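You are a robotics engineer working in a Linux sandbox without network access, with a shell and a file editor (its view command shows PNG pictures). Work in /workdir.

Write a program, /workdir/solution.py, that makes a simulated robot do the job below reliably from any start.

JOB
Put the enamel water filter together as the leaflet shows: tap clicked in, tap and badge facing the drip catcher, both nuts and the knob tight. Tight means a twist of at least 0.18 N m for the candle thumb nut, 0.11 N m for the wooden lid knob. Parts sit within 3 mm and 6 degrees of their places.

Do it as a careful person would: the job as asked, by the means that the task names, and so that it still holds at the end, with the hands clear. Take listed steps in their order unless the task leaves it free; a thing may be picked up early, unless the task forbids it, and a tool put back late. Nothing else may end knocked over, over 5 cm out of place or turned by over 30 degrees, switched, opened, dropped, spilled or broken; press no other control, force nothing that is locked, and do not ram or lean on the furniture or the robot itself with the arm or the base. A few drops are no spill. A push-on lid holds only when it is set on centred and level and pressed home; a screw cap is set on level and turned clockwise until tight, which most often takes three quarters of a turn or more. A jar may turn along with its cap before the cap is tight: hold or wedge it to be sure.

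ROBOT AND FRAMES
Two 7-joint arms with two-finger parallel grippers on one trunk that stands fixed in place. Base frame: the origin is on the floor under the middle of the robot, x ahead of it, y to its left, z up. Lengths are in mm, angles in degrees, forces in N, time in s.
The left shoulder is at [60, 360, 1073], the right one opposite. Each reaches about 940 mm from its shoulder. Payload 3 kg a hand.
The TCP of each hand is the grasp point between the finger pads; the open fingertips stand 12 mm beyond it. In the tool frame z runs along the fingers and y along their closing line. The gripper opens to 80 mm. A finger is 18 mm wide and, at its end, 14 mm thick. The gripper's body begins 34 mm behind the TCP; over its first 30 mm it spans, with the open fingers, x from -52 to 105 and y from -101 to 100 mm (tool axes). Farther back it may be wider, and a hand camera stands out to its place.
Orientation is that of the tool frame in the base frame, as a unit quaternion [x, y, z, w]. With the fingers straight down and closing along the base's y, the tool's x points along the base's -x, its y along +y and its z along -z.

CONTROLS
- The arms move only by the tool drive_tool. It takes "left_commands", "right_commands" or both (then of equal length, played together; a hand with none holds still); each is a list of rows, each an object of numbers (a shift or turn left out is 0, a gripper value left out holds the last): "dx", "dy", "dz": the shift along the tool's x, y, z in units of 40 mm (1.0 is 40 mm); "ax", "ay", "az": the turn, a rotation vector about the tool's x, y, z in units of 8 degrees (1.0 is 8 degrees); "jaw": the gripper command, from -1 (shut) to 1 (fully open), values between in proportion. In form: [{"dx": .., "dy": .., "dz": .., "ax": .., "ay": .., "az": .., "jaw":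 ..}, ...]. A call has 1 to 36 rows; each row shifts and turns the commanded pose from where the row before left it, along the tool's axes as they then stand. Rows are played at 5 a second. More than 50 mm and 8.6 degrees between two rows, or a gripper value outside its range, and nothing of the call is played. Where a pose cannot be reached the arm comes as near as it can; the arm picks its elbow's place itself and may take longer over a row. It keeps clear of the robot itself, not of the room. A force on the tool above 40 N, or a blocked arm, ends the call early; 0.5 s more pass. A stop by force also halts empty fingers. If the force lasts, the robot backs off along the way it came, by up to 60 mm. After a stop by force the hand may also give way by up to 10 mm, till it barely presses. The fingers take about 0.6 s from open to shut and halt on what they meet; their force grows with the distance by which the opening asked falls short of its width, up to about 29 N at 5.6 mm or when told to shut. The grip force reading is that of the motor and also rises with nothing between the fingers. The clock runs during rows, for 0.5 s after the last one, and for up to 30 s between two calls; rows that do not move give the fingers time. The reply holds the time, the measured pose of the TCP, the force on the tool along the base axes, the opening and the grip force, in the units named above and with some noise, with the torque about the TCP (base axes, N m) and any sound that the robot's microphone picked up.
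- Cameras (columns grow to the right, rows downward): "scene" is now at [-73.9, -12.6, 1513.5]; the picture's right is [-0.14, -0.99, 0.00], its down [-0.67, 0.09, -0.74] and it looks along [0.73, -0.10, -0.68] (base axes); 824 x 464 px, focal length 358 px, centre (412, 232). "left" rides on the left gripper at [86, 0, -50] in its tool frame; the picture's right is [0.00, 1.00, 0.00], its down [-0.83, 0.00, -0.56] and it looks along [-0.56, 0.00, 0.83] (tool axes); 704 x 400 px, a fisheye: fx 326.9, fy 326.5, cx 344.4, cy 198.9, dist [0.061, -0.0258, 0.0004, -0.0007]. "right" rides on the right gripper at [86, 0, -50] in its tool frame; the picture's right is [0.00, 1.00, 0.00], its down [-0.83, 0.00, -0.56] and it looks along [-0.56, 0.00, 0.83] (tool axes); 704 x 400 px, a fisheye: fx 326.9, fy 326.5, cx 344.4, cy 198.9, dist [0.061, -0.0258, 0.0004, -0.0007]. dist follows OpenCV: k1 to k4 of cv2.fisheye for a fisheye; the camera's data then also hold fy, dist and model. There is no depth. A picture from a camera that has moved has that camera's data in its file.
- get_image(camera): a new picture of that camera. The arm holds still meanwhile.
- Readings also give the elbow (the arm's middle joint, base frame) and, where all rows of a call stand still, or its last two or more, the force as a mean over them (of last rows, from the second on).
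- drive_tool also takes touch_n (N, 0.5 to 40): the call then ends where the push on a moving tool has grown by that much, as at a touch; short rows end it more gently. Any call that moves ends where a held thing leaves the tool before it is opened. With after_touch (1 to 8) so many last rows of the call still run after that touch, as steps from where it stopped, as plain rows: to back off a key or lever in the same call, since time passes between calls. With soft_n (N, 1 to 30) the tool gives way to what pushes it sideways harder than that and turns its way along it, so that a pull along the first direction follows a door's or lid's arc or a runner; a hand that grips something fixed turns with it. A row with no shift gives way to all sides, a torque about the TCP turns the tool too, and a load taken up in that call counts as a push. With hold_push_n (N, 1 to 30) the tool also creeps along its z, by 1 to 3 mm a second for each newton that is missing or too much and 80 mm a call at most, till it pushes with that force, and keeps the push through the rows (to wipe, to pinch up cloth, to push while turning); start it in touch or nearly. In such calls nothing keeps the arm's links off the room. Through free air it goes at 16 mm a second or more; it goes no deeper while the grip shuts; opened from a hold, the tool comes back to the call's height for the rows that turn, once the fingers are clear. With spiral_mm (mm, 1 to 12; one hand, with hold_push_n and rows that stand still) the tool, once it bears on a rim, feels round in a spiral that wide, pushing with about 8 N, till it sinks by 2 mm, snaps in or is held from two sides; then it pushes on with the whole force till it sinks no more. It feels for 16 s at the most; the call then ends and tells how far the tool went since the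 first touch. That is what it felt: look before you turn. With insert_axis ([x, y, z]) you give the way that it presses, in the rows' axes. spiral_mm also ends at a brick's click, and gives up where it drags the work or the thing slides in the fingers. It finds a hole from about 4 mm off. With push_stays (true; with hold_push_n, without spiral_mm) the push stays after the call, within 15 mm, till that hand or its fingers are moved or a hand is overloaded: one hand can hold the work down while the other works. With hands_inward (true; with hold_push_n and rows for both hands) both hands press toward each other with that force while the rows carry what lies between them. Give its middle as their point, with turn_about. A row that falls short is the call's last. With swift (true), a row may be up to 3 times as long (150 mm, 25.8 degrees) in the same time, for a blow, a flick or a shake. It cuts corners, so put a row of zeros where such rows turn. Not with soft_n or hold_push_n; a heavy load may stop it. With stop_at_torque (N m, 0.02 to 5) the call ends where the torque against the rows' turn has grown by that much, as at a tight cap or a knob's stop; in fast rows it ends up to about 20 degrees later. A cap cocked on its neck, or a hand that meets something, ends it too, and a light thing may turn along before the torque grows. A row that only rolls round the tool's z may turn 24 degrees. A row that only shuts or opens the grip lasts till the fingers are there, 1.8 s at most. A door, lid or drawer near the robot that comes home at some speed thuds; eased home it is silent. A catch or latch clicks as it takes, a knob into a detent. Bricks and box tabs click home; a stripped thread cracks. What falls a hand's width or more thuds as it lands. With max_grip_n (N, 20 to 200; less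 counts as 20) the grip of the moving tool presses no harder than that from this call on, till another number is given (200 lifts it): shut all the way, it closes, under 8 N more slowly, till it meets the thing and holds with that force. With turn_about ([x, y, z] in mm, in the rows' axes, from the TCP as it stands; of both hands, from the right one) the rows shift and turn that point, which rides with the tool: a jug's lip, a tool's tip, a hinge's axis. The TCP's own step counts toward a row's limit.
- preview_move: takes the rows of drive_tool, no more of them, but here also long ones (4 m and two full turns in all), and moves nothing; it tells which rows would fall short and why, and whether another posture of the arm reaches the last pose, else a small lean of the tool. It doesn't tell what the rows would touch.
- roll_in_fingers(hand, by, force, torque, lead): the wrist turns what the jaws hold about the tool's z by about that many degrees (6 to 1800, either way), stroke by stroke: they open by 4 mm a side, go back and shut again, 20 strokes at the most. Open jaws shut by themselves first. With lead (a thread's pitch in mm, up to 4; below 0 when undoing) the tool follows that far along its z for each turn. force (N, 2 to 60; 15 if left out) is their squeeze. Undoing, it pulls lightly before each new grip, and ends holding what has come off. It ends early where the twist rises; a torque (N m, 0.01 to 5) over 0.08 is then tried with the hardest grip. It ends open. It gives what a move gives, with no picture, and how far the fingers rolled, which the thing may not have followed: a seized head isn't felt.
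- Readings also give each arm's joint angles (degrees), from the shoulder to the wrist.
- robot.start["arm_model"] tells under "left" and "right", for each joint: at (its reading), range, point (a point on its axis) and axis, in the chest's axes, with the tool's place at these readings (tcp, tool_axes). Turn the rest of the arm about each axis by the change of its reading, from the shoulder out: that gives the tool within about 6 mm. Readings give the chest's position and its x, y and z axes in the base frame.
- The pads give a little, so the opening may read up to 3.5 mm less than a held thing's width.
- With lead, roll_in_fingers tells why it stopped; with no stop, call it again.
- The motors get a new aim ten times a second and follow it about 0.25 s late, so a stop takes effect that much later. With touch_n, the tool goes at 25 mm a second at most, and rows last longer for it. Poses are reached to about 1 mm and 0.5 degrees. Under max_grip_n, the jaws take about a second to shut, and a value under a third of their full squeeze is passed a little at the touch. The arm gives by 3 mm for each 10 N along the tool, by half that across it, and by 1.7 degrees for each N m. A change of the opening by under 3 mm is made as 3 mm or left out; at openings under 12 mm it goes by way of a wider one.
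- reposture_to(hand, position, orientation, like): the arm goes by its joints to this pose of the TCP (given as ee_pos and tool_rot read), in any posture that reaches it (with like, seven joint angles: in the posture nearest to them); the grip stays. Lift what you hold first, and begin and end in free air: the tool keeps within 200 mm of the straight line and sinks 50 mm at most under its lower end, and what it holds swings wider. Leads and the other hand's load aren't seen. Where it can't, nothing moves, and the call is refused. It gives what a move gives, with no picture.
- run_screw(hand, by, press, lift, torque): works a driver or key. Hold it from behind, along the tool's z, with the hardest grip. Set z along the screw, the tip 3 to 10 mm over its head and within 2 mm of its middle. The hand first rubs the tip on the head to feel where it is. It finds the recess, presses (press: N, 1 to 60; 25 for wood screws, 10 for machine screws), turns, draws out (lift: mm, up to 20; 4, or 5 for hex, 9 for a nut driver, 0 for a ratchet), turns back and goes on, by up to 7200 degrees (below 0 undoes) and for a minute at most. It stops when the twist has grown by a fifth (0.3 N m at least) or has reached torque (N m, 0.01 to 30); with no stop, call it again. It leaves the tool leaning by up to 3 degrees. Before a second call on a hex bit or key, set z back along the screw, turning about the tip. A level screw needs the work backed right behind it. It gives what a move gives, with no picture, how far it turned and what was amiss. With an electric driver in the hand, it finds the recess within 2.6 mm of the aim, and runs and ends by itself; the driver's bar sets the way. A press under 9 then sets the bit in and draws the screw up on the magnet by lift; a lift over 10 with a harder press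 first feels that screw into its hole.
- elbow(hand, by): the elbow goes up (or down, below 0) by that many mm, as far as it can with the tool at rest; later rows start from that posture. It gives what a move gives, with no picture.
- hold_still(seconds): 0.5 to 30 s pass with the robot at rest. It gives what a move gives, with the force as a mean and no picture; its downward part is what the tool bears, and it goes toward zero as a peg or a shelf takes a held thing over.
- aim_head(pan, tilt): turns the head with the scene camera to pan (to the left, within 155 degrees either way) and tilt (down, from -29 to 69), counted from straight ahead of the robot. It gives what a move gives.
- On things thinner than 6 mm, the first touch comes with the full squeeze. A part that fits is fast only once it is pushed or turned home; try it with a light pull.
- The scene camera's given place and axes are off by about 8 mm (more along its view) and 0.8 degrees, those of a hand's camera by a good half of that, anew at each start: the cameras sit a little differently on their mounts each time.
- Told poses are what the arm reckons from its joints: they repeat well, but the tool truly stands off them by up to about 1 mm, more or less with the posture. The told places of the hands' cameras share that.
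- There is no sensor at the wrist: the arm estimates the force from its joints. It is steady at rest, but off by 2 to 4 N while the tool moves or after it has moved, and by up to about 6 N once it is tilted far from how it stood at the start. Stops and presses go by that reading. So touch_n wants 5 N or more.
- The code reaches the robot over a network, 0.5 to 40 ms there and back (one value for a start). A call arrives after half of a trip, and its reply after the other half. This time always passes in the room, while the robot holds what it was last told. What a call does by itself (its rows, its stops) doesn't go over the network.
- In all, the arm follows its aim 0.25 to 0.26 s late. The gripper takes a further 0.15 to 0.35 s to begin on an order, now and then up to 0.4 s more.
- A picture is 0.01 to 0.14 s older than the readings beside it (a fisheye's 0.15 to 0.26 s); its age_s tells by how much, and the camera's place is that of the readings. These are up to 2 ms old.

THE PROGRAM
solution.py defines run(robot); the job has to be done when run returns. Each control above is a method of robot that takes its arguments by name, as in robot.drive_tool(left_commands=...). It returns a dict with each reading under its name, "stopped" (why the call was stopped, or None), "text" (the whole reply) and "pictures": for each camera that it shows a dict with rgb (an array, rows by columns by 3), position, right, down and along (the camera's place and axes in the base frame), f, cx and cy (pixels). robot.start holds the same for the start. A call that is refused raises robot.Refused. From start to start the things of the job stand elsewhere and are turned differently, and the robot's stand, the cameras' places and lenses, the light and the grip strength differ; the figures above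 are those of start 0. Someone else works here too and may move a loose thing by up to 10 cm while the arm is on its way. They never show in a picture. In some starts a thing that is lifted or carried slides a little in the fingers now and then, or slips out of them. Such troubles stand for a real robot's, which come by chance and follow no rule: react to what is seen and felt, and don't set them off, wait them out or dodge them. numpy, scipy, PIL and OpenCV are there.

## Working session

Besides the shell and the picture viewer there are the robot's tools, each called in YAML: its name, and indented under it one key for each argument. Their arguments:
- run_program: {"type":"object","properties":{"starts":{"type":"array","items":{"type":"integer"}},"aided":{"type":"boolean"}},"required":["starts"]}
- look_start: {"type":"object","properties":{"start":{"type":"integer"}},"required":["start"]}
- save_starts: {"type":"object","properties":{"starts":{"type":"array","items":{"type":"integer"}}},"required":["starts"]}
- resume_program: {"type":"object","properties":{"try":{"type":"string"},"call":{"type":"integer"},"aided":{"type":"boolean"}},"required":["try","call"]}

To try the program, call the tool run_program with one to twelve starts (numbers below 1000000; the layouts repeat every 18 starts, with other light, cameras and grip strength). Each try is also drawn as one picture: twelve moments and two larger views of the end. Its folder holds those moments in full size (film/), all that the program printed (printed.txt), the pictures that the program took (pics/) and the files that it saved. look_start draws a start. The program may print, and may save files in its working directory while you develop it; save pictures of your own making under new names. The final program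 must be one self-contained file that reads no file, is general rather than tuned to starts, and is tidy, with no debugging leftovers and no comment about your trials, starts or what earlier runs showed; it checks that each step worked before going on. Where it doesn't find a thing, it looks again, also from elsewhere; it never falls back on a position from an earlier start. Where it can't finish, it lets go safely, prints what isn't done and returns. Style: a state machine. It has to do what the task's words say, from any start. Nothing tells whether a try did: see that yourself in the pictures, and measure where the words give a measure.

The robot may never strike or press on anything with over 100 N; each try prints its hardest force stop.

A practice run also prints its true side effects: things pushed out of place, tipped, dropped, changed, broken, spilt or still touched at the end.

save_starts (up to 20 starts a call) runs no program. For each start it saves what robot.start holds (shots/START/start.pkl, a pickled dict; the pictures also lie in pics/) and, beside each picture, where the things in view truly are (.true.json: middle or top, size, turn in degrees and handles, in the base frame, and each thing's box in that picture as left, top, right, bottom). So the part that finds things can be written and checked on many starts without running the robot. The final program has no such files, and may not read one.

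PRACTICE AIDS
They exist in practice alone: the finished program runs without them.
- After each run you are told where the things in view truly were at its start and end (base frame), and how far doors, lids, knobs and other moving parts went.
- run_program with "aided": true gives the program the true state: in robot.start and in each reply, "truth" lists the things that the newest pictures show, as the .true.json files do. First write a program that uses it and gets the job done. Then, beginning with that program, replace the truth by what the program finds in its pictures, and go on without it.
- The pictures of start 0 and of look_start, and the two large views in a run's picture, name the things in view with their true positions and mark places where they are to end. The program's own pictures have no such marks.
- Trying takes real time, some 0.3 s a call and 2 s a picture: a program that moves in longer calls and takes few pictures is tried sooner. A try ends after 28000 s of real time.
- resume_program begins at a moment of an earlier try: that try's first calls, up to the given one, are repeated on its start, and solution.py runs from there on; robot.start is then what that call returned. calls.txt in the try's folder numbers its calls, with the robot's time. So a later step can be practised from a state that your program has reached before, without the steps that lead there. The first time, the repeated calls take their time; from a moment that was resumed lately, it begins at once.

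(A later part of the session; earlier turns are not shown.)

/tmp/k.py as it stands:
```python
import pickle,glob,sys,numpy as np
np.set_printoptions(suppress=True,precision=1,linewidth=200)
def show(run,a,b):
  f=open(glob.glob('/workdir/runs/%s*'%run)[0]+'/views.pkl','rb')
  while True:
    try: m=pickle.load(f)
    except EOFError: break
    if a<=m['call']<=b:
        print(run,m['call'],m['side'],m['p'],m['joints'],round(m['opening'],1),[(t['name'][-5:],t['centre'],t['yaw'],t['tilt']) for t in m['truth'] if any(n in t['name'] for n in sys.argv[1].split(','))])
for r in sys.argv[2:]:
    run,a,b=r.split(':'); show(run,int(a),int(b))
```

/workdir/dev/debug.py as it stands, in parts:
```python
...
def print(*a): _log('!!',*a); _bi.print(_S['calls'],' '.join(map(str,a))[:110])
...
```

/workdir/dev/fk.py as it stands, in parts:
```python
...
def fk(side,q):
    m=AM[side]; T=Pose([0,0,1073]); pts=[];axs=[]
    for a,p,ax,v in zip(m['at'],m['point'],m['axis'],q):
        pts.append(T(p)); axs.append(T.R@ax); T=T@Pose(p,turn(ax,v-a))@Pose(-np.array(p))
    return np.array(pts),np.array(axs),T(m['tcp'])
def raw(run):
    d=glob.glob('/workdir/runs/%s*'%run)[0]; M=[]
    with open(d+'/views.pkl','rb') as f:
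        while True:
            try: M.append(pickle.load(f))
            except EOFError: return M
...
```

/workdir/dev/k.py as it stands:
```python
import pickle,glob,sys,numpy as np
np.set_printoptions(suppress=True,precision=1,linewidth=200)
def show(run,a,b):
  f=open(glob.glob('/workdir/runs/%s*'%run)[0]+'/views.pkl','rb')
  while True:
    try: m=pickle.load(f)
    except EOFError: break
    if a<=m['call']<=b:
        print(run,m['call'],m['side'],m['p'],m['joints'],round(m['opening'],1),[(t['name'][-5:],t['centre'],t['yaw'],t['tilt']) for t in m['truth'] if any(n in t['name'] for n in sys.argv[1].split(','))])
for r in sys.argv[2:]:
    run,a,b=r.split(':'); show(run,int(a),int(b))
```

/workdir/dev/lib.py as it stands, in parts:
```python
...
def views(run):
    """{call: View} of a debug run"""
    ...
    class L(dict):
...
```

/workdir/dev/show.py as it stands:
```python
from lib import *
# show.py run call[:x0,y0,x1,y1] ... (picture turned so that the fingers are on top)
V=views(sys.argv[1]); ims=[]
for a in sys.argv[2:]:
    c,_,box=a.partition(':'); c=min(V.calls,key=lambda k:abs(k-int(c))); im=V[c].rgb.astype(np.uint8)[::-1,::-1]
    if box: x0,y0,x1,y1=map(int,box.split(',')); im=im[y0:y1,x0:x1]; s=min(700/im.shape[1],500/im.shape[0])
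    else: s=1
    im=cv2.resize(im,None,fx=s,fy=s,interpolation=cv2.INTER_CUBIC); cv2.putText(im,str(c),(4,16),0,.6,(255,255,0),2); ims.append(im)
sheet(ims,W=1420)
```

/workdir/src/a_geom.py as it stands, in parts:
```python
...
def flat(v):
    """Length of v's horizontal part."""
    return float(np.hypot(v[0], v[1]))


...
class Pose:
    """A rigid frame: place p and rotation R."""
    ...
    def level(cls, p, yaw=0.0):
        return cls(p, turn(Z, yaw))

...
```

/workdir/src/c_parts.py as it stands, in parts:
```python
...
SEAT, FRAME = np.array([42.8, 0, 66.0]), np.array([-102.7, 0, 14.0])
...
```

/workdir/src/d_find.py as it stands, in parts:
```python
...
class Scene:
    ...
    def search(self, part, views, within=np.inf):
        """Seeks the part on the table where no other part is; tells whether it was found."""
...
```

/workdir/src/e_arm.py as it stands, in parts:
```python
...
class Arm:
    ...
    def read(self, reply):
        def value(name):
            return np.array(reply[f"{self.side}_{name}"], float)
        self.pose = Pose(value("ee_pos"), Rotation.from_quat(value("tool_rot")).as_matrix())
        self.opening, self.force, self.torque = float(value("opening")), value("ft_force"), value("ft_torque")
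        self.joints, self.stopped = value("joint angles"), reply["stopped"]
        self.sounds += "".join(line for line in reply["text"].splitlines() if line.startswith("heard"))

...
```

```bash
cd /workdir; awk '$1>=420 && $1<=430' runs/051_start76/log.txt | cut -c1-220; python3 dev/k.py tank,top,nut,lid 051_start76:412:440 | cut -c1-360; awk '$1>=462 && $1<=490' runs/051_start76/log.txt | grep -v == | cut -c1-170
```

```text
 421  682     hold thumb nut True 44/48 [ 0.3 -0.  -0.9] [ 0.2 -0.   0.4] err [ 0.4 -0.8  0.7]
 423  690    lowered to 0.6 above [ 722.6 -328.5  745.8] F [-2.6 -2.5  9.8] open 28.5
 427  695     see thumb nut 60/60 [ 726.6 -327.8  730.3]  err [ 0.6 -0.8  0.3]
 427  695   plan thumb nut 4.6 right [ 727. -328.  746.] yaw -60 lean 0 -> [ 705.  -72. 1025.] yaw 78 lean 0
 429  702     STOP stopped in row 27 (right hand): the arm was blocked (forearm on something outside); the commanded pose is now 
 429  702 !! fit_nuts: the right hand stopped on its way: stopped in row 27 (right hand): the arm was blocked (forearm on something outside); the commanded pose is now the measured one
 429  702 == recover
 429  702 == take_stock
051_start76 412 right [ 722.9 -294.4  745.9] [   5.7   49.2   -3.3   95.1   36.2   40.3 -115.2] 54.8 [(' tank', [708.0, -111.0, 856.0], -90.0, 0), ('amber', [707.0, -111.0, 966.0], -87.0, 0), ('l lid', [722.0, 355.0, 755.0], -79.0, 0), ('b nut', [722.0, -293.0, 737.0], -120.0, 0), ('b nut', [573.0, -468.0, 737.0], -126.0, 0), (' knob', [613.0, -611.0, 741.0]
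051_start76 421 right [ 722.3 -329.2  779.9] [   1.7   46.9   -3.3   92.4   28.3   50.4 -126.3] 28.2 [(' tank', [708.0, -111.0, 856.0], -90.0, 0), ('amber', [707.0, -111.0, 966.0], -87.0, 0), ('l lid', [722.0, 355.0, 755.0], -79.0, 0), ('b nut', [722.0, -329.0, 771.0], -105.0, 0), ('b nut', [573.0, -468.0, 737.0], -126.0, 0), (' knob', [613.0, -611.0, 741.0]
051_start76 427 right [ 721.2 -328.4  805.8] [   2.4   43.6   -4.    94.    28.3   51.6 -125.9] 40.5 [(' tank', [708.0, -111.0, 856.0], -90.0, 0), ('amber', [707.0, -111.0, 966.0], -87.0, 0), ('l lid', [722.0, 355.0, 755.0], -79.0, 0), ('b nut', [726.0, -327.0, 737.0], -105.0, 0), ('b nut', [573.0, -468.0, 737.0], -126.0, 0), (' knob', [613.0, -611.0, 741.0]
051_start76 435 left [ 580.   499.4 1091. ] [ 10.9  -2.7 -25.5 118.4  -1.4  64.  -14.6] 79.5 [(' tank', [710.0, -111.0, 856.0], -89.0, 0), ('amber', [711.0, -109.0, 966.0], -85.0, 0), ('l lid', [722.0, 355.0, 755.0], -79.0, 0), ('b nut', [726.0, -327.0, 737.0], -105.0, 0), ('b nut', [573.0, -468.0, 737.0], -126.0, 0), (' knob', [613.0, -611.0, 741.0], -79.0,
051_start76 439 left [700.4 480.2 979.1] [-11.2  22.8   0.6 101.1  -0.2  55.9 -80.4] 79.5 [(' tank', [710.0, -111.0, 856.0], -89.0, 0), ('amber', [711.0, -109.0, 966.0], -85.0, 0), ('l lid', [722.0, 355.0, 755.0], -79.0, 0), ('b nut', [726.0, -327.0, 737.0], -105.0, 0), ('b nut', [573.0, -468.0, 737.0], -126.0, 0), (' knob', [613.0, -611.0, 741.0], -79.0, 0)
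 465  747     see stand 223/251 [ 666.4 -111.9  730.7]  err [ 0.4 -0.9  0.7] yaw 0.1
 465  747     see top chamber 118/136 [ 711.3 -109.9  906.6]  err [ 0.3 -0.9  0.6] yaw -2.3
 465  747     turn tank True 1.6 71/101 err [-1.6 -1.1  0. ] yaw 0.6
 465  747     turn top chamber True 5.0 40/40 err [ 0.3 -0.8  0. ] yaw -0.0
 472  754     see stand 216/249 [ 666.2 -111.8  730.5]  err [ 0.2 -0.8  0.5] yaw 0.1
 472  754     see top chamber 126/142 [ 711.1 -109.9  906.5]  err [ 0.1 -0.9  0.5] yaw -0.0
 472  754     turn tank True 1.5 65/102 err [-1.8 -1.1  0. ] yaw 0.5
 472  754     turn top chamber True 4.8 40/40 err [ 0.1 -0.9  0. ] yaw -0.2
 472  754   plan thumb nut 3.7 right [ 727. -328.  746.] yaw -60 lean 0 -> [ 708.  -71. 1025.] yaw 95 lean 0
 476  762     see thumb nut 60/60 [ 726.1 -327.9  730.8]  err [ 0.1 -0.9  0.8]
 480  769     see thumb nut 59/60 [ 726.3 -327.8  730.6]  err [ 0.3 -0.8  0.6]
 489  787     hold thumb nut True 45/45 [ 0.  -0.3 -0.7] [-0.1  0.1  0.1] err [ 0.2 -1.   0.2]
 489  787     see filter candle 58/80 [708.  -69.6 929.9]  err [ 1.  -0.6 -0.1]
```

```bash
cd /workdir/dev; cat > off.py <<'E'
from fk import *
for d in sorted(os.listdir('/workdir/runs')):
    if d[:3] in sys.argv[1].split(',') and os.path.exists('/workdir/runs/%s/views.pkl'%d):
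        M=raw(d); out=''
        def get(m,n): 
            t=[t for t in m['truth'] if t['name'].startswith(n)]; return t[0] if t else None
        last={}; pre=None
        for m in M:
            for n in ('oak','enamel tank','enamel top','enamel lid','wooden','drip'):
                if get(m,n): last[n]=get(m,n)
            if 'wooden' in last and last['wooden']['centre'][2]<760 and last['enamel lid']['centre'][2]>1040 and last['enamel lid']['centre'][2]<1046: pre=dict(last)
        if 'wooden' not in last or last['wooden']['centre'][2]<1060: continue
        def offs(L):
            S=Pose.level(L['oak']['centre'],L['oak']['yaw']+90); c=lambda n:np.array(L[n]['centre'][:2])
            return '%4.1f %4.1f %4.1f (%3.1f) c%3.1f'%(flat(c('enamel tank')-S(SEAT)[:2]),flat(c('enamel top')-c('enamel tank')),flat(c('enamel lid')-c('enamel top')),flat(c('enamel lid')-S(SEAT)[:2]),flat(c('drip')-S(FRAME)[:2]))
        print(d,'before knob',offs(pre) if pre else '','  end',offs(last))
E
python3 off.py 042,045,047,048,051; awk '$1>=1105 && $1<=1125' ../runs/051_start74/log.txt | cut -c1-170;  python3 show.py 051_start74 1111 1115
```

```text
042_start1 before knob  0.9  1.0  1.0 (1.5) c1.2   end  0.9  1.0  2.0 (1.8) c1.2
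042_start2 before knob  1.3  1.0  1.4 (1.5) c1.8   end  1.3  1.0  1.0 (3.3) c1.3
042_start4 before knob  1.9  1.0  1.0 (0.8) c1.3   end  1.8  0.0  1.0 (2.1) c1.3
042_start5 before knob  1.3  1.4  1.0 (3.5) c1.3   end  1.3  1.4  1.4 (3.3) c1.3
045_start10 before knob  2.0  2.0  1.0 (5.0) c1.6   end  2.0  1.0  1.0 (4.0) c1.6
045_start12 before knob  0.7  1.0  0.0 (0.3) c1.6   end  0.3  1.0  1.0 (0.3) c1.6
045_start15 before knob  1.5  1.4  0.0 (0.6) c1.1   end  1.5  2.2  1.4 (0.7) c2.0
047_start11 before knob  1.0  1.4  1.0 (1.8) c1.6   end  1.0  1.4  1.0 (0.2) c1.6
047_start43 before knob  2.2  1.0  1.0 (0.8) c1.6   end  2.0  2.2  0.0 (0.8) c1.6
047_start50 before knob  1.3  1.0  1.0 (0.8) c1.3   end  1.3  1.0  1.4 (1.4) c1.3
047_start52 before knob  1.5  1.0  1.4 (2.6) c0.9   end  1.5  2.2  1.4 (2.9) c1.9
047_start53 before knob  1.3  2.2  1.0 (2.6) c2.1   end  1.3  1.4  1.0 (2.5) c2.1
048_start49 before knob  1.2  1.0  0.0 (1.4) c2.2   end  1.2  1.4  1.0 (2.8) c2.2
048_start54 before knob  1.4  1.0  1.0 (2.2) c2.2   end  1.4  1.0  2.0 (3.2) c2.2
048_start57 before knob  1.0  2.0  1.4 (1.2) c1.3   end  1.0  2.2  0.0 (1.6) c1.3
048_start60 before knob  1.7  0.0  1.4 (2.3) c3.1   end  1.7  0.0  1.4 (2.3) c3.1
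048_start62 before knob  1.2  2.0  1.0 (2.0) c1.3   end  1.2  1.0  0.0 (1.6) c1.3
048_start63 before knob  2.1  1.4  1.0 (1.6) c1.1   end  2.1  1.0  1.0 (3.5) c1.1
051_start57 before knob  1.0  1.4  1.4 (2.4) c1.0   end  1.6  1.4  2.2 (2.3) c1.0
051_start63 before knob  1.7  2.2  1.0 (0.9) c1.9   end  1.5  2.2  2.0 (3.3) c1.2
051_start73 before knob  1.6  0.0  1.0 (2.6) c1.5   end  1.6  0.0  1.4 (2.9) c1.5
051_start74 before knob  1.7  2.0  1.0 (3.9) c2.2   end  1.7  1.0  0.0 (2.6) c2.2
051_start76 before knob  1.6  1.0  2.0 (1.0) c1.0   end  1.6  1.0  1.0 (1.6) c1.0
051_start77 before knob  0.4  1.0  0.0 (0.8) c1.5   end  0.4  1.0  0.0 (0.8) c1.5
051_start82 before knob  1.4  1.4  1.0 (1.2) c1.3   end  1.4  1.4  1.0 (1.2) c1.3
051_start87 before knob  1.9  1.4  0.0 (0.6) c2.1   end  1.9  1.4  0.0 (0.6) c2.1
1105 1790     see lid 61/61 [ 712.3  -38.4 1019.4]  err [ 0.3 -0.4  0.9]
1105 1790    confirm lid True
1105 1790 == fit_knob
1105 1790   plan lid knob NONE
1105 1790   plan lid knob NONE
1105 1790   plan lid knob NONE
1105 1790   plan lid knob 4.6 right [ 775. -217.  747.] yaw 60 lean 0 -> [ 712.  -38. 1080.] yaw -179 lean 0
1105 1790   plan lid knob NONE
1105 1790   plan lid knob 2.2 right [ 775. -217.  747.] yaw 0 lean 0 -> [ 712.  -38. 1080.] yaw 1 lean 0
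1105 1790   plan lid knob 2.2 right [ 775. -217.  747.] yaw 0 lean 0 -> [ 712.  -38. 1080.] yaw 1 lean 0
1105 1790   plan lid knob 2.2 right [ 775. -217.  747.] yaw 0 lean 0 -> [ 712.  -38. 1080.] yaw 1 lean 0
1105 1790   plan lid knob 3.2 right [ 775. -217.  747.] yaw 0 lean 0 -> [ 712.  -38. 1080.] yaw 1 lean 0
1105 1790   plan lid knob 6.1 right [ 775. -217.  747.] yaw 105 lean 20 -> [ 794. -420.  747.] yaw -60 lean 20
1111 1801     see lid knob 48/48 [ 774.6 -217.3  730.7]  err [ 0.6 -1.3  0.7]
1115 1808     see lid knob 37/48 [ 776.6 -224.9  733.2]  err [ 2.6 -8.9  3.2]
1116 1810   plan lid knob 5.5 right [ 777. -225.  747.] yaw 105 lean 20 -> [ 794. -420.  747.] yaw -30 lean 20
1120 1813     see lid knob 48/48 [ 774.9 -217.5  730.8]  err [ 0.9 -1.5  0.8]
1124 1820     see lid knob 35/48 [ 776.1 -224.   732.7]  err [ 2.1 -8.   2.7]
1125 1822   plan lid knob 5.5 right [ 776. -224.  747.] yaw 105 lean 20 -> [ 794. -420.  747.] yaw -60 lean 20
```

View /workdir/pics/o.png

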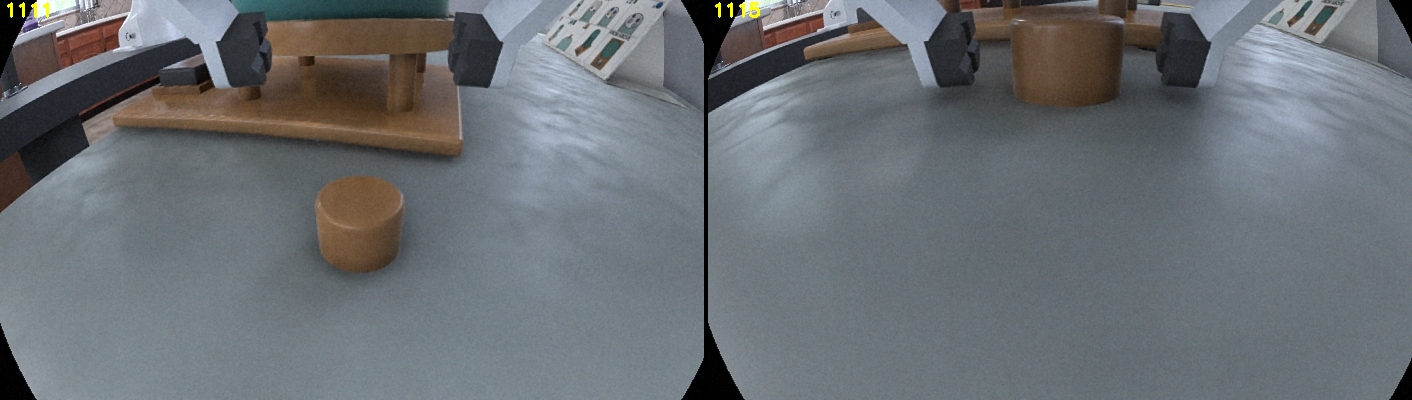

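```bash
cd /workdir; python3 - <<'E'
import glob,re
for f in sorted(glob.glob('runs/04[4578]*/log.txt')+glob.glob('runs/051*/log.txt')):
    L=open(f).read().splitlines()
    for i,l in enumerate(L):
        m=re.search(r'plan (filter candle|candle seal) (\S+) (\w+) .*-> \[(.*?)\] yaw (\S+) lean (\d+)',l)
        if m and float(m[4].split()[2])>900 and (int(m[6])>0 or float(m[4].split()[2])>1003):
            low=[]
            for k in L[i+1:]:
                if ' plan ' in k or '!!' in k: break
                if 'lowered' in k: low.append(k.split()[4])
            if low: print(f[5:16],m[1][-6:],m[2],m[3],m[4],'yaw',m[5],'lean',m[6],low)
E
cat > dev/dev_.py <<'E'
from fk import *
from scipy.optimize import least_squares
for q in ([25.8,40.6,-30,93.2,25,48,-40.6],[42,32,-30,72.5,15,77,3],[36,21,-40,96,15,64,-50]):
    q=np.array(q,float); P,A,t=fk('right',q)
    def fr(q): P,A,t=fk('right',q); return np.r_[t,200*A[6]]
    r=least_squares(lambda x:np.r_[fr(x)-fr(q),x[2]*5,(x[6]-q[6])*.01],q).x
    print(r.round(),[ (fk('right',q+s*(r-q))[2]-t).round(1) for s in (.25,.5,.75)])
E
cd dev; python3 dev_.py
```

```text
044_start0/ candle 10.8 right  708. -123. 1006. yaw 90 lean 20 ['3.4']
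044_start6/ e seal 7.6 right  710.  -75. 1012. yaw 108 lean 20 ['0.7']
044_start7/ e seal 13.0 left  707.   62. 1013. yaw -118 lean 35 ['0.1']
044_start7/ e seal 6.4 right  710.  -15. 1004. yaw 123 lean 20 ['0.2']
044_start7/ candle 14.3 right  707.   62. 1006. yaw -72 lean 20 ['3.4']
044_start9/ e seal 9.6 left  713.  -62. 1004. yaw 68 lean 20 ['1.0']
045_start10 e seal 11.5 left  708. -118. 1018. yaw 137 lean 20 ['0.2']
045_start15 e seal 9.6 right  699.   74. 1012. yaw -66 lean 20 ['-0.2']
047_start11 e seal 11.6 left  707.  -87. 1018. yaw 136 lean 20 ['0.2']
047_start43 e seal 12.8 left  707.   60. 1012. yaw -103 lean 20 ['14.6', '15.0', '14.4', '15.8', '0.8']
047_start43 e seal 6.4 right  710.  -17. 1004. yaw 122 lean 20 ['1.0']
047_start43 candle 15.8 right  706.   61. 1006. yaw -73 lean 20 ['4.1', '4.4', '4.3', '0.6']
048_start60 e seal 7.6 right  711.  -75. 1012. yaw 108 lean 20 ['0.9']
048_start62 e seal 11.5 left  707.  -89. 1018. yaw 137 lean 20 ['1.3']
051_start57 candle 10.9 right  704.   21. 1006. yaw -74 lean 20 ['3.6', '3.5', '3.5']
051_start73 candle 11.4 right  703.   55. 1006. yaw -67 lean 20 ['4.2', '3.9', '3.6', '1.2']
051_start76 e seal 6.1 right  709. -149. 1012. yaw 92 lean 20 ['0.4']
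051_start77 candle 11.9 right  706.   38. 1006. yaw -71 lean 20 ['3.8', '3.9', '2.9']
051_start87 candle 11.7 right  702.   55. 1006. yaw -71 lean 20 ['3.8', '3.8', '3.6', '4.8', '0.7']
[  1.  36.   0.  94.  -1.  45. -41.] [array([ -3.7,  -2.4, -10.2]), array([ -4.9,  -2.6, -13.5]), array([ -3.6,  -1.6, -10. ])]
[21. 29.  0. 73. -1. 76.  3.] [array([ 0.1, -1.3, -7. ]), array([ 0.1, -1.6, -9.3]), array([ 0. , -1.1, -6.9])]
[  1.  17.   0.  96.  -0.  63. -50.] [array([-0.6, -1.4, -9.9]), array([ -0.8,  -1.6, -12.9]), array([-0.6, -1. , -9.4])]
```

```bash
cd /workdir; ls; wc -l src/*.py; cat src/e_arm.py
```

```text
an.sh
dev
lay.py
lg.sh
mk.sh
pics
res.sh
runs
shots
solution.py
src
src_bak_047
start0
  102 src/a_geom.py
  313 src/b_view.py
  279 src/c_parts.py
  218 src/d_find.py
  160 src/e_arm.py
  163 src/f_plan.py
  297 src/g_work.py
  428 src/h_job.py
 1960 total


# ---------------------------------------------------------------- arms

FAST, CARRY, SLOW, CREEP, FEEL = 230.0, 120.0, 50.0, 15.0, 5.0
MAX_ROLL = 152.0
GIVE = 0.6

# The gripper as spheres (x, y, z, radius) in the tool frame; a finger's y counts from its pad.
FINGER = np.array([[x, y, z, r] for x in (-2.5, 2.5) for y, z, r in ((7, 5, 7), (9, -7, 8.5))] + [[0, 16, -21, 13]])
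PALM = np.array([[x, y, -47, 13] for x in (-13, 0, 13) for y in range(-88, 89, 16)]
                + [[0, y, z, 28] for y in (-76, -38, 0, 38, 76) for z in (-70, -98)]
                + [[-38, 0, -54, 18], [-38, 0, -76, 18], [50, 0, -86, 14], [88, 0, -54, 18], [90, 0, -72, 20]]
                + [[0, -60, -133, 34], [0, 0, -130, 48], [0, 0, -170, 50], [0, 0, -215, 58]])
# The forearm as spheres (share of the way from wrist to elbow, offset to the left, radius),
# with room to both sides for a small swing of the elbow.
FOREARM = np.array([[0, -8, 60], [0, 40, 58], [0, 87, 60], [0.2, 87, 55], [0.2, 10, 50], [0.4, 58, 62], [0.6, 10, 68],
                    [0.8, 0, 68]])


class Arm:
    """One arm: its readings, its reach and bulk, what it holds, and its moves in base coordinates."""

    def __init__(self, robot, side):
        self.robot, self.side, self.sign = robot, side, 1 if side == "left" else -1
        self.shoulder = np.array([60.0, 360.0 * self.sign, 1073.0])
        self.home = hand([580, 500 * self.sign, 1090], 0)
        self.lens, self.sounds = Lens(), ""
        self.load = self.hold = self.first_hold = self.way_out = None
        self.read(robot.start)
        self.aim = self.pose

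    def read(self, reply):
        def value(name):
            return np.array(reply[f"{self.side}_{name}"], float)
        self.pose = Pose(value("ee_pos"), Rotation.from_quat(value("tool_rot")).as_matrix())
        self.opening, self.force, self.torque = float(value("opening")), value("ft_force"), value("ft_torque")
        self.joints, self.stopped = value("joint angles"), reply["stopped"]
        self.sounds += "".join(line for line in reply["text"].splitlines() if line.startswith("heard"))

    def mid_yaw(self, point):
        """The hand's yaw at that point with the wrist's last joint in the middle of its range."""
        return azimuth(point - self.shoulder) - 45 * self.sign

    def roll(self, pose):
        return wrap(hand_angles(pose)[0] - self.mid_yaw(pose.p))

    def wrist(self, pose):
        """Where the forearm ends."""
        fingers = pose.R[:, 2]
        centre = pose.p - 207 * fingers
        span = centre - self.shoulder
        return centre - 88 * unit(span - (span @ fingers) * fingers)

    def stretch(self, pose):
        """Distance from the shoulder to the wrist; the straight arm spans 719 mm."""
        return float(np.linalg.norm(self.wrist(pose) - self.shoulder))

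    def strain(self, pose):
        """How near a pose is to the ends of the arm's range: 0 well within, inf beyond."""
        stretch = self.stretch(pose)
        if not 340 < stretch < 706:
            return np.inf
        roll = abs(self.roll(pose))
        if roll > MAX_ROLL:
            return np.inf
        return max(stretch - 670, 0) / 15 + max(450 - stretch, 0) / 30 + max(roll - 110, 0) / 30

    def body(self, pose, opening):
        """Spheres that fill the fingers, the hand and the forearm at a pose."""
        finger = FINGER + [0, opening / 2, 0, 0]
        spheres = np.vstack([finger, finger * [1, -1, 1, 1], PALM])
        wrist = self.wrist(pose)
        span = min(self.stretch(pose), 718)
        back, along = unit(self.shoulder - wrist), (span ** 2 + 393 ** 2 - 326 ** 2) / (2 * span)
        forearm = along * back + np.sqrt(max(393 ** 2 - along ** 2, 0)) * unit(Z - back[2] * back)
        fingers = pose.R[:, 2]
        left = unit(np.cross(fingers, forearm))
        wrist = pose.p - 207 * fingers + 88 * np.cross(left, fingers)
        return np.vstack([np.c_[pose(spheres[:, :3]), spheres[:, 3]],
                          np.c_[wrist + FOREARM[:, :2] @ [forearm, left], FOREARM[:, 2]]])

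    def between(self, start, end, step, swing):
        """Poses on the straight way to end, at most step mm and swing degrees apart.

        The hand turns the way round that keeps the wrist within its range.
        """
        (_, lean0), (_, lean1) = hand_angles(start), hand_angles(end)
        yaw0, yaw1 = (self.mid_yaw(pose.p) + self.roll(pose) for pose in (start, end))
        angle = np.hypot(yaw1 - yaw0, np.linalg.norm(lean1 - lean0))
        count = int(max(start.distance_to(end) / step, angle / swing)) + 1
        return [hand(start.p + s * (end.p - start.p), yaw0 + s * (yaw1 - yaw0), lean0 + s * (lean1 - lean0))
                for s in np.arange(1, count + 1) / count]

    def play(self, rows, **options):
        """Plays rows; tells whether they ran to their end."""
        for k in range(0, len(rows), 36):
            self.read(self.robot.drive_tool(**{f"{self.side}_commands": rows[k:k + 36]}, **options))
            if self.stopped:
                self.aim = self.pose
                return False
        return True

    def move(self, *targets, speed=FAST, **options):
        """Goes straight from target to target; tells whether it got to the last."""
        rows, last = [], self.aim
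        for target in targets:
            for pose in self.between(last, target, speed / 5, np.clip(speed / 20, 1, 8)):
                step = last.inverse() @ pose
                values = np.r_[step.p / 40, Rotation.from_matrix(step.R).as_rotvec(degrees=True) / 8]
                rows.append(dict(zip(("dx", "dy", "dz", "ax", "ay", "az"), map(float, values))))
                last = pose
            rows.append({})
        if self.play(rows, **options):
            self.aim = last
            if self.pose.distance_to(last) < 12 and self.pose.angle_to(last) < 5:
                return True
            self.aim = self.pose
        return False

    def settle(self, target):
        """Goes to a target close by and takes out what is left between it and the measured pose."""
        self.move(target, speed=SLOW)
        for _ in range(3):
            if self.stopped or self.pose.distance_to(target) < 0.35:
                break
            self.aim = Pose(target.p - 0.7 * (target.p - self.pose.p), self.pose.R)
            self.move(target, speed=SLOW)

    def press(self, rows, force, **options):
        """Plays rows while the tool pushes with that force, for which its aim stays ahead of it."""
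        through = self.play(rows, hold_push_n=force, **options)
        if through:
            self.aim = self.pose @ Pose(Z * GIVE * force)
        return through

    def jaws(self, opening):
        self.play([{"jaw": float(np.clip(opening / 40 - 1, -1, 1))}, {}, {}])

    def grips(self, kind):
        return self.opening > 1.5 and abs(self.opening - kind.width) < 4

    def rest(self):
        self.read(self.robot.hold_still(seconds=0.5))

    def unwind(self):
        """Brings the elbow back over the arm, where body() takes it to be, if it has wandered to a side."""
        pitch, swing = np.radians(self.joints[1:3])
        if abs(np.sin(pitch) * np.sin(swing)) > 0.06:
            like = self.joints + 1.3 * self.joints[2] * np.array([np.cos(pitch), 0, -1, 0, 0, 0, 0])
            orientation = Rotation.from_matrix(self.aim.R).as_quat().tolist()
            with contextlib.suppress(self.robot.Refused):
                self.read(self.robot.reposture_to(hand=self.side, position=self.aim.p.tolist(),
                                                  orientation=orientation, like=like.tolist()))
            self.aim = self.pose

    def look(self):
        self.rest()
        picture = self.robot.get_image(camera=self.side)["pictures"][self.side]
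        return View(picture, self.lens, self.pose, self.opening)
```

```bash
cd /workdir; cat src/f_plan.py
```

```text
# ---------------------------------------------------------------- planning

Plan = collections.namedtuple("Plan", "cost arm grip goal")
LEAFLETS_X = 1005.0
STAND_X = 662.0
HOVER = 60.0


def spins(pose):
    return [pose @ Pose.level(0 * Z, yaw) for yaw in range(0, 360, 15)]


class Planner:
    """Chooses ways, grips and places that keep the arms clear of the scene."""

    def __init__(self, scene, arms):
        self.scene, self.arms = scene, arms

    def gaps(self, arm, poses, opening, but=(), loaded=False):
        """For each pose, how near the arm (with its load, if loaded) comes to anything."""
        spheres = np.array([arm.body(pose, opening) for pose in poses])
        gaps = np.minimum(LEAFLETS_X - spheres[..., 0], spheres[..., 2] - TABLE)
        gaps[:, :2 * len(FINGER)] = np.inf
        if loaded:
            cloud = np.array([(pose @ arm.hold)(arm.load.kind.cloud) for pose in poses])
            spheres = np.hstack([spheres, np.pad(cloud, ((0, 0), (0, 0), (0, 1)))])
            gaps = np.hstack([gaps, np.full(cloud.shape[:2], np.inf)])
        centres, radii = spheres[..., :3], spheres[..., 3]
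        for part in self.scene.known(*but):
            near = np.linalg.norm((centres - part.pose.p)[..., :2], axis=-1) < part.kind.radius + radii + 40
            if near.any():
                gaps[near] = np.minimum(gaps[near], part.distance(centres[near]))
        return (gaps - radii).min(1)

    def route(self, arm, target):
        """The waypoints of a short and roomy way to the target, or None."""
        start = arm.aim

        def exits(pose, z):
            inward = unit(at_height(arm.shoulder - pose.p, 0))
            return [Pose(at_height(pose.p + pull * inward, z), pose.R) for pull in (0, 60, 130)]

        def length(way):
            return sum(a.distance_to(b) for a, b in zip([start, *way], way))

        ways, low = [[target]], max(start.p[2], target.p[2])
        for z in (low, low + 15, *range(int(low) + 40, 1170, 50)):
            for first, last in itertools.product(exits(start, z), exits(target, z)):
                middle = arm.between(first, last, 1e3, 1e3)[0]
                detour = Pose([540, (first.p[1] + last.p[1]) / 2, z], middle.R)
                ways += [[first, last, target], [first, detour, last, target]]
        first_gap, last_gap = self.gaps(arm, [start, target], arm.opening, [arm.load], bool(arm.load))
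        least = min(3.0, first_gap - 0.5, max(last_gap - 0.5, 0))
        best_cost, best = np.inf, None
        for way in sorted(ways, key=length):
            if length(way) > best_cost:
                break
            poses = [pose for a, b in zip([start, *way], way) for pose in arm.between(a, b, 20, 10)]
            strain = max(arm.strain(pose) for pose in poses[len(way) > 1:])
            if strain < np.inf:
                gaps = self.gaps(arm, poses, arm.opening, [arm.load], bool(arm.load))
                cost = length(way) + 30 * strain + 4 * np.maximum(30 - gaps, 0).sum()
                if gaps.min() > least and cost < best_cost:
                    best_cost, best = cost, way
        return best

    def effort(self, arm, pose, rise, opening, but):
        """How awkward it is to come down by rise to a pose: 0 at best, inf if it cannot be done."""
        strain = max(arm.strain(pose), arm.strain(pose.shifted(Z * rise)))
        if strain == np.inf:
            return strain
        gap = self.gaps(arm, [pose.shifted(Z * rise * s) for s in (0, 0.3, 0.65, 1)], opening, but).min()
        lean = np.linalg.norm(hand_angles(pose)[1])
        return strain + 20 / gap + lean / 20 if gap > 1.5 else np.inf

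    def transfer(self, part, goals, hover_z, grips=None, arms=None, start=None):
        """The easiest Plan that takes the part (from start) to one of the goals (cost, pose), or None."""
        kind, start = part.kind, start or part.pose
        picks = [(self.effort(arm, start @ grip, HOVER, kind.gape, self.scene.under(part)), arm, grip)
                 for arm in arms or self.arms for grip in grips or kind.grips]
        best, efforts = Plan(np.inf, None, None, None), {}
        for cost, arm, grip in sorted(picks, key=lambda pick: pick[0]):
            for extra, goal in goals:
                if cost + extra < best.cost:
                    pose = goal @ grip
                    key = (arm, *np.round(pose.p, 1), *np.round(pose.R.ravel(), 2))
                    if key not in efforts:
                        efforts[key] = self.effort(arm, pose, hover_z - goal.p[2], kind.width + 12, (part,))
                    if cost + extra + efforts[key] < best.cost:
                        best = Plan(cost + extra + efforts[key], arm, grip, goal)
        return best if best.arm else None

    def sweep(self, target):
        """The poses that the stand passes on its way to a target."""
        start = self.scene.stand.pose
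        return [Pose.level(start.p + s * (target.p - start.p), start.yaw + s * wrap(target.yaw - start.yaw))
                for s in np.linspace(0.2, 1, 5)]

    def can_take(self, part, limit=np.inf):
        """Whether some hand gets at a part with less than that effort."""
        return any(self.effort(arm, part.pose @ grip, HOVER, part.kind.gape, self.scene.under(part)) < limit
                   for grip in part.kind.grips for arm in self.arms)

    def shut_in(self, part, target):
        """Whether the filter, standing at the target and built up to this part, keeps the hands from it."""
        if part.kind is REST or part.gap(STAND, target) > 130:
            return False
        future = self.scene.copy()
        future.stand.pose = target
        for pot in (future.tank, future.chamber)[:{CATCHER: 0, TANK: 0, TAP: 1, CHAMBER: 1}.get(part.kind, 2)]:
            pot.set(pot.goal, True)
        return not Planner(future, self.arms).can_take(future.parts[self.scene.parts.index(part)], 6)

    def in_way(self, target):
        """The loose parts that the stand would hit on its way to a target, or shut in there."""
        stand = self.scene.stand

        def hit(part):
            least = min(14, part.gap(STAND, stand.pose) - 1)
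            return any(part.gap(STAND, pose) < least for pose in self.sweep(target))

        return [part for part in self.scene.known(stand)
                if hit(part) or (self.shut_in(part, target) and self.can_take(part))]

    def stand_target(self):
        """Where both hands reach all of the filter, with the fewest parts to be moved aside."""
        scene = self.scene
        side = 0.2 * np.mean([part.pose.p[1] for part in scene.known() if part.kind.radius < 30])
        burdens, cornered = {TAP: 100, REST: 100, LID: 5, TANK: 5, CHAMBER: 5}, not self.can_take(scene.catcher)
        best_cost, best = np.inf, None
        for cost, y, yaw in sorted((((y - side) / 45) ** 2 + abs(yaw) / 15, y, yaw)
                                   for y in range(-140, 141, 10) for yaw in (-6, 0, 6)):
            if cost < best_cost:
                target = Pose.level([STAND_X, y, TABLE], yaw)
                cost += sum(burdens.get(part.kind, 1) for part in self.in_way(target))
                cost += 50 * (cornered and self.shut_in(scene.catcher, target))
                if cost < best_cost:
                    best_cost, best = cost, target
        return best

    def spots(self, part, target, arms):
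        """Goals (cost, pose) on the bare table, off the stand's way, that these arms reach well."""
        scene, kind = self.scene, part.kind
        cells = GRID[::6, ::6].reshape(-1, 3)
        room = CELL * ndimage.distance_transform_edt(np.pad(scene.bare, 1))[1:-1:6, 1:-1:6].ravel() + 20
        for other in scene.known(part):
            room = np.minimum(room, other.distance(cells + Z * 10) - other.kind.height / 6)
        for pose in self.sweep(target):
            room = np.minimum(room, STAND.distance(pose, cells + Z * 10))
        room = np.minimum(room, np.linalg.norm((cells - target(SEAT))[:, :2], axis=1) - 130) - kind.radius
        costs = 80 / np.clip(room, 1, 80) + np.linalg.norm(cells - part.pose.p, axis=1) / 400
        goals = []
        for arm in arms:
            span = np.linalg.norm((cells - arm.shoulder)[:, :2], axis=1)
            usable = (room > 20) & (span > 520) & (span < 740) & (np.abs(cells[:, 1]) < 550 - kind.radius)
            for _ in range(4):
                if usable.any():
                    k = np.where(usable, costs, np.inf).argmin()
                    goals += [(costs[k], pose) for pose in spins(Pose.level(cells[k], part.pose.yaw))]
                    usable &= np.linalg.norm(cells - cells[k], axis=1) > 60
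        return goals
```

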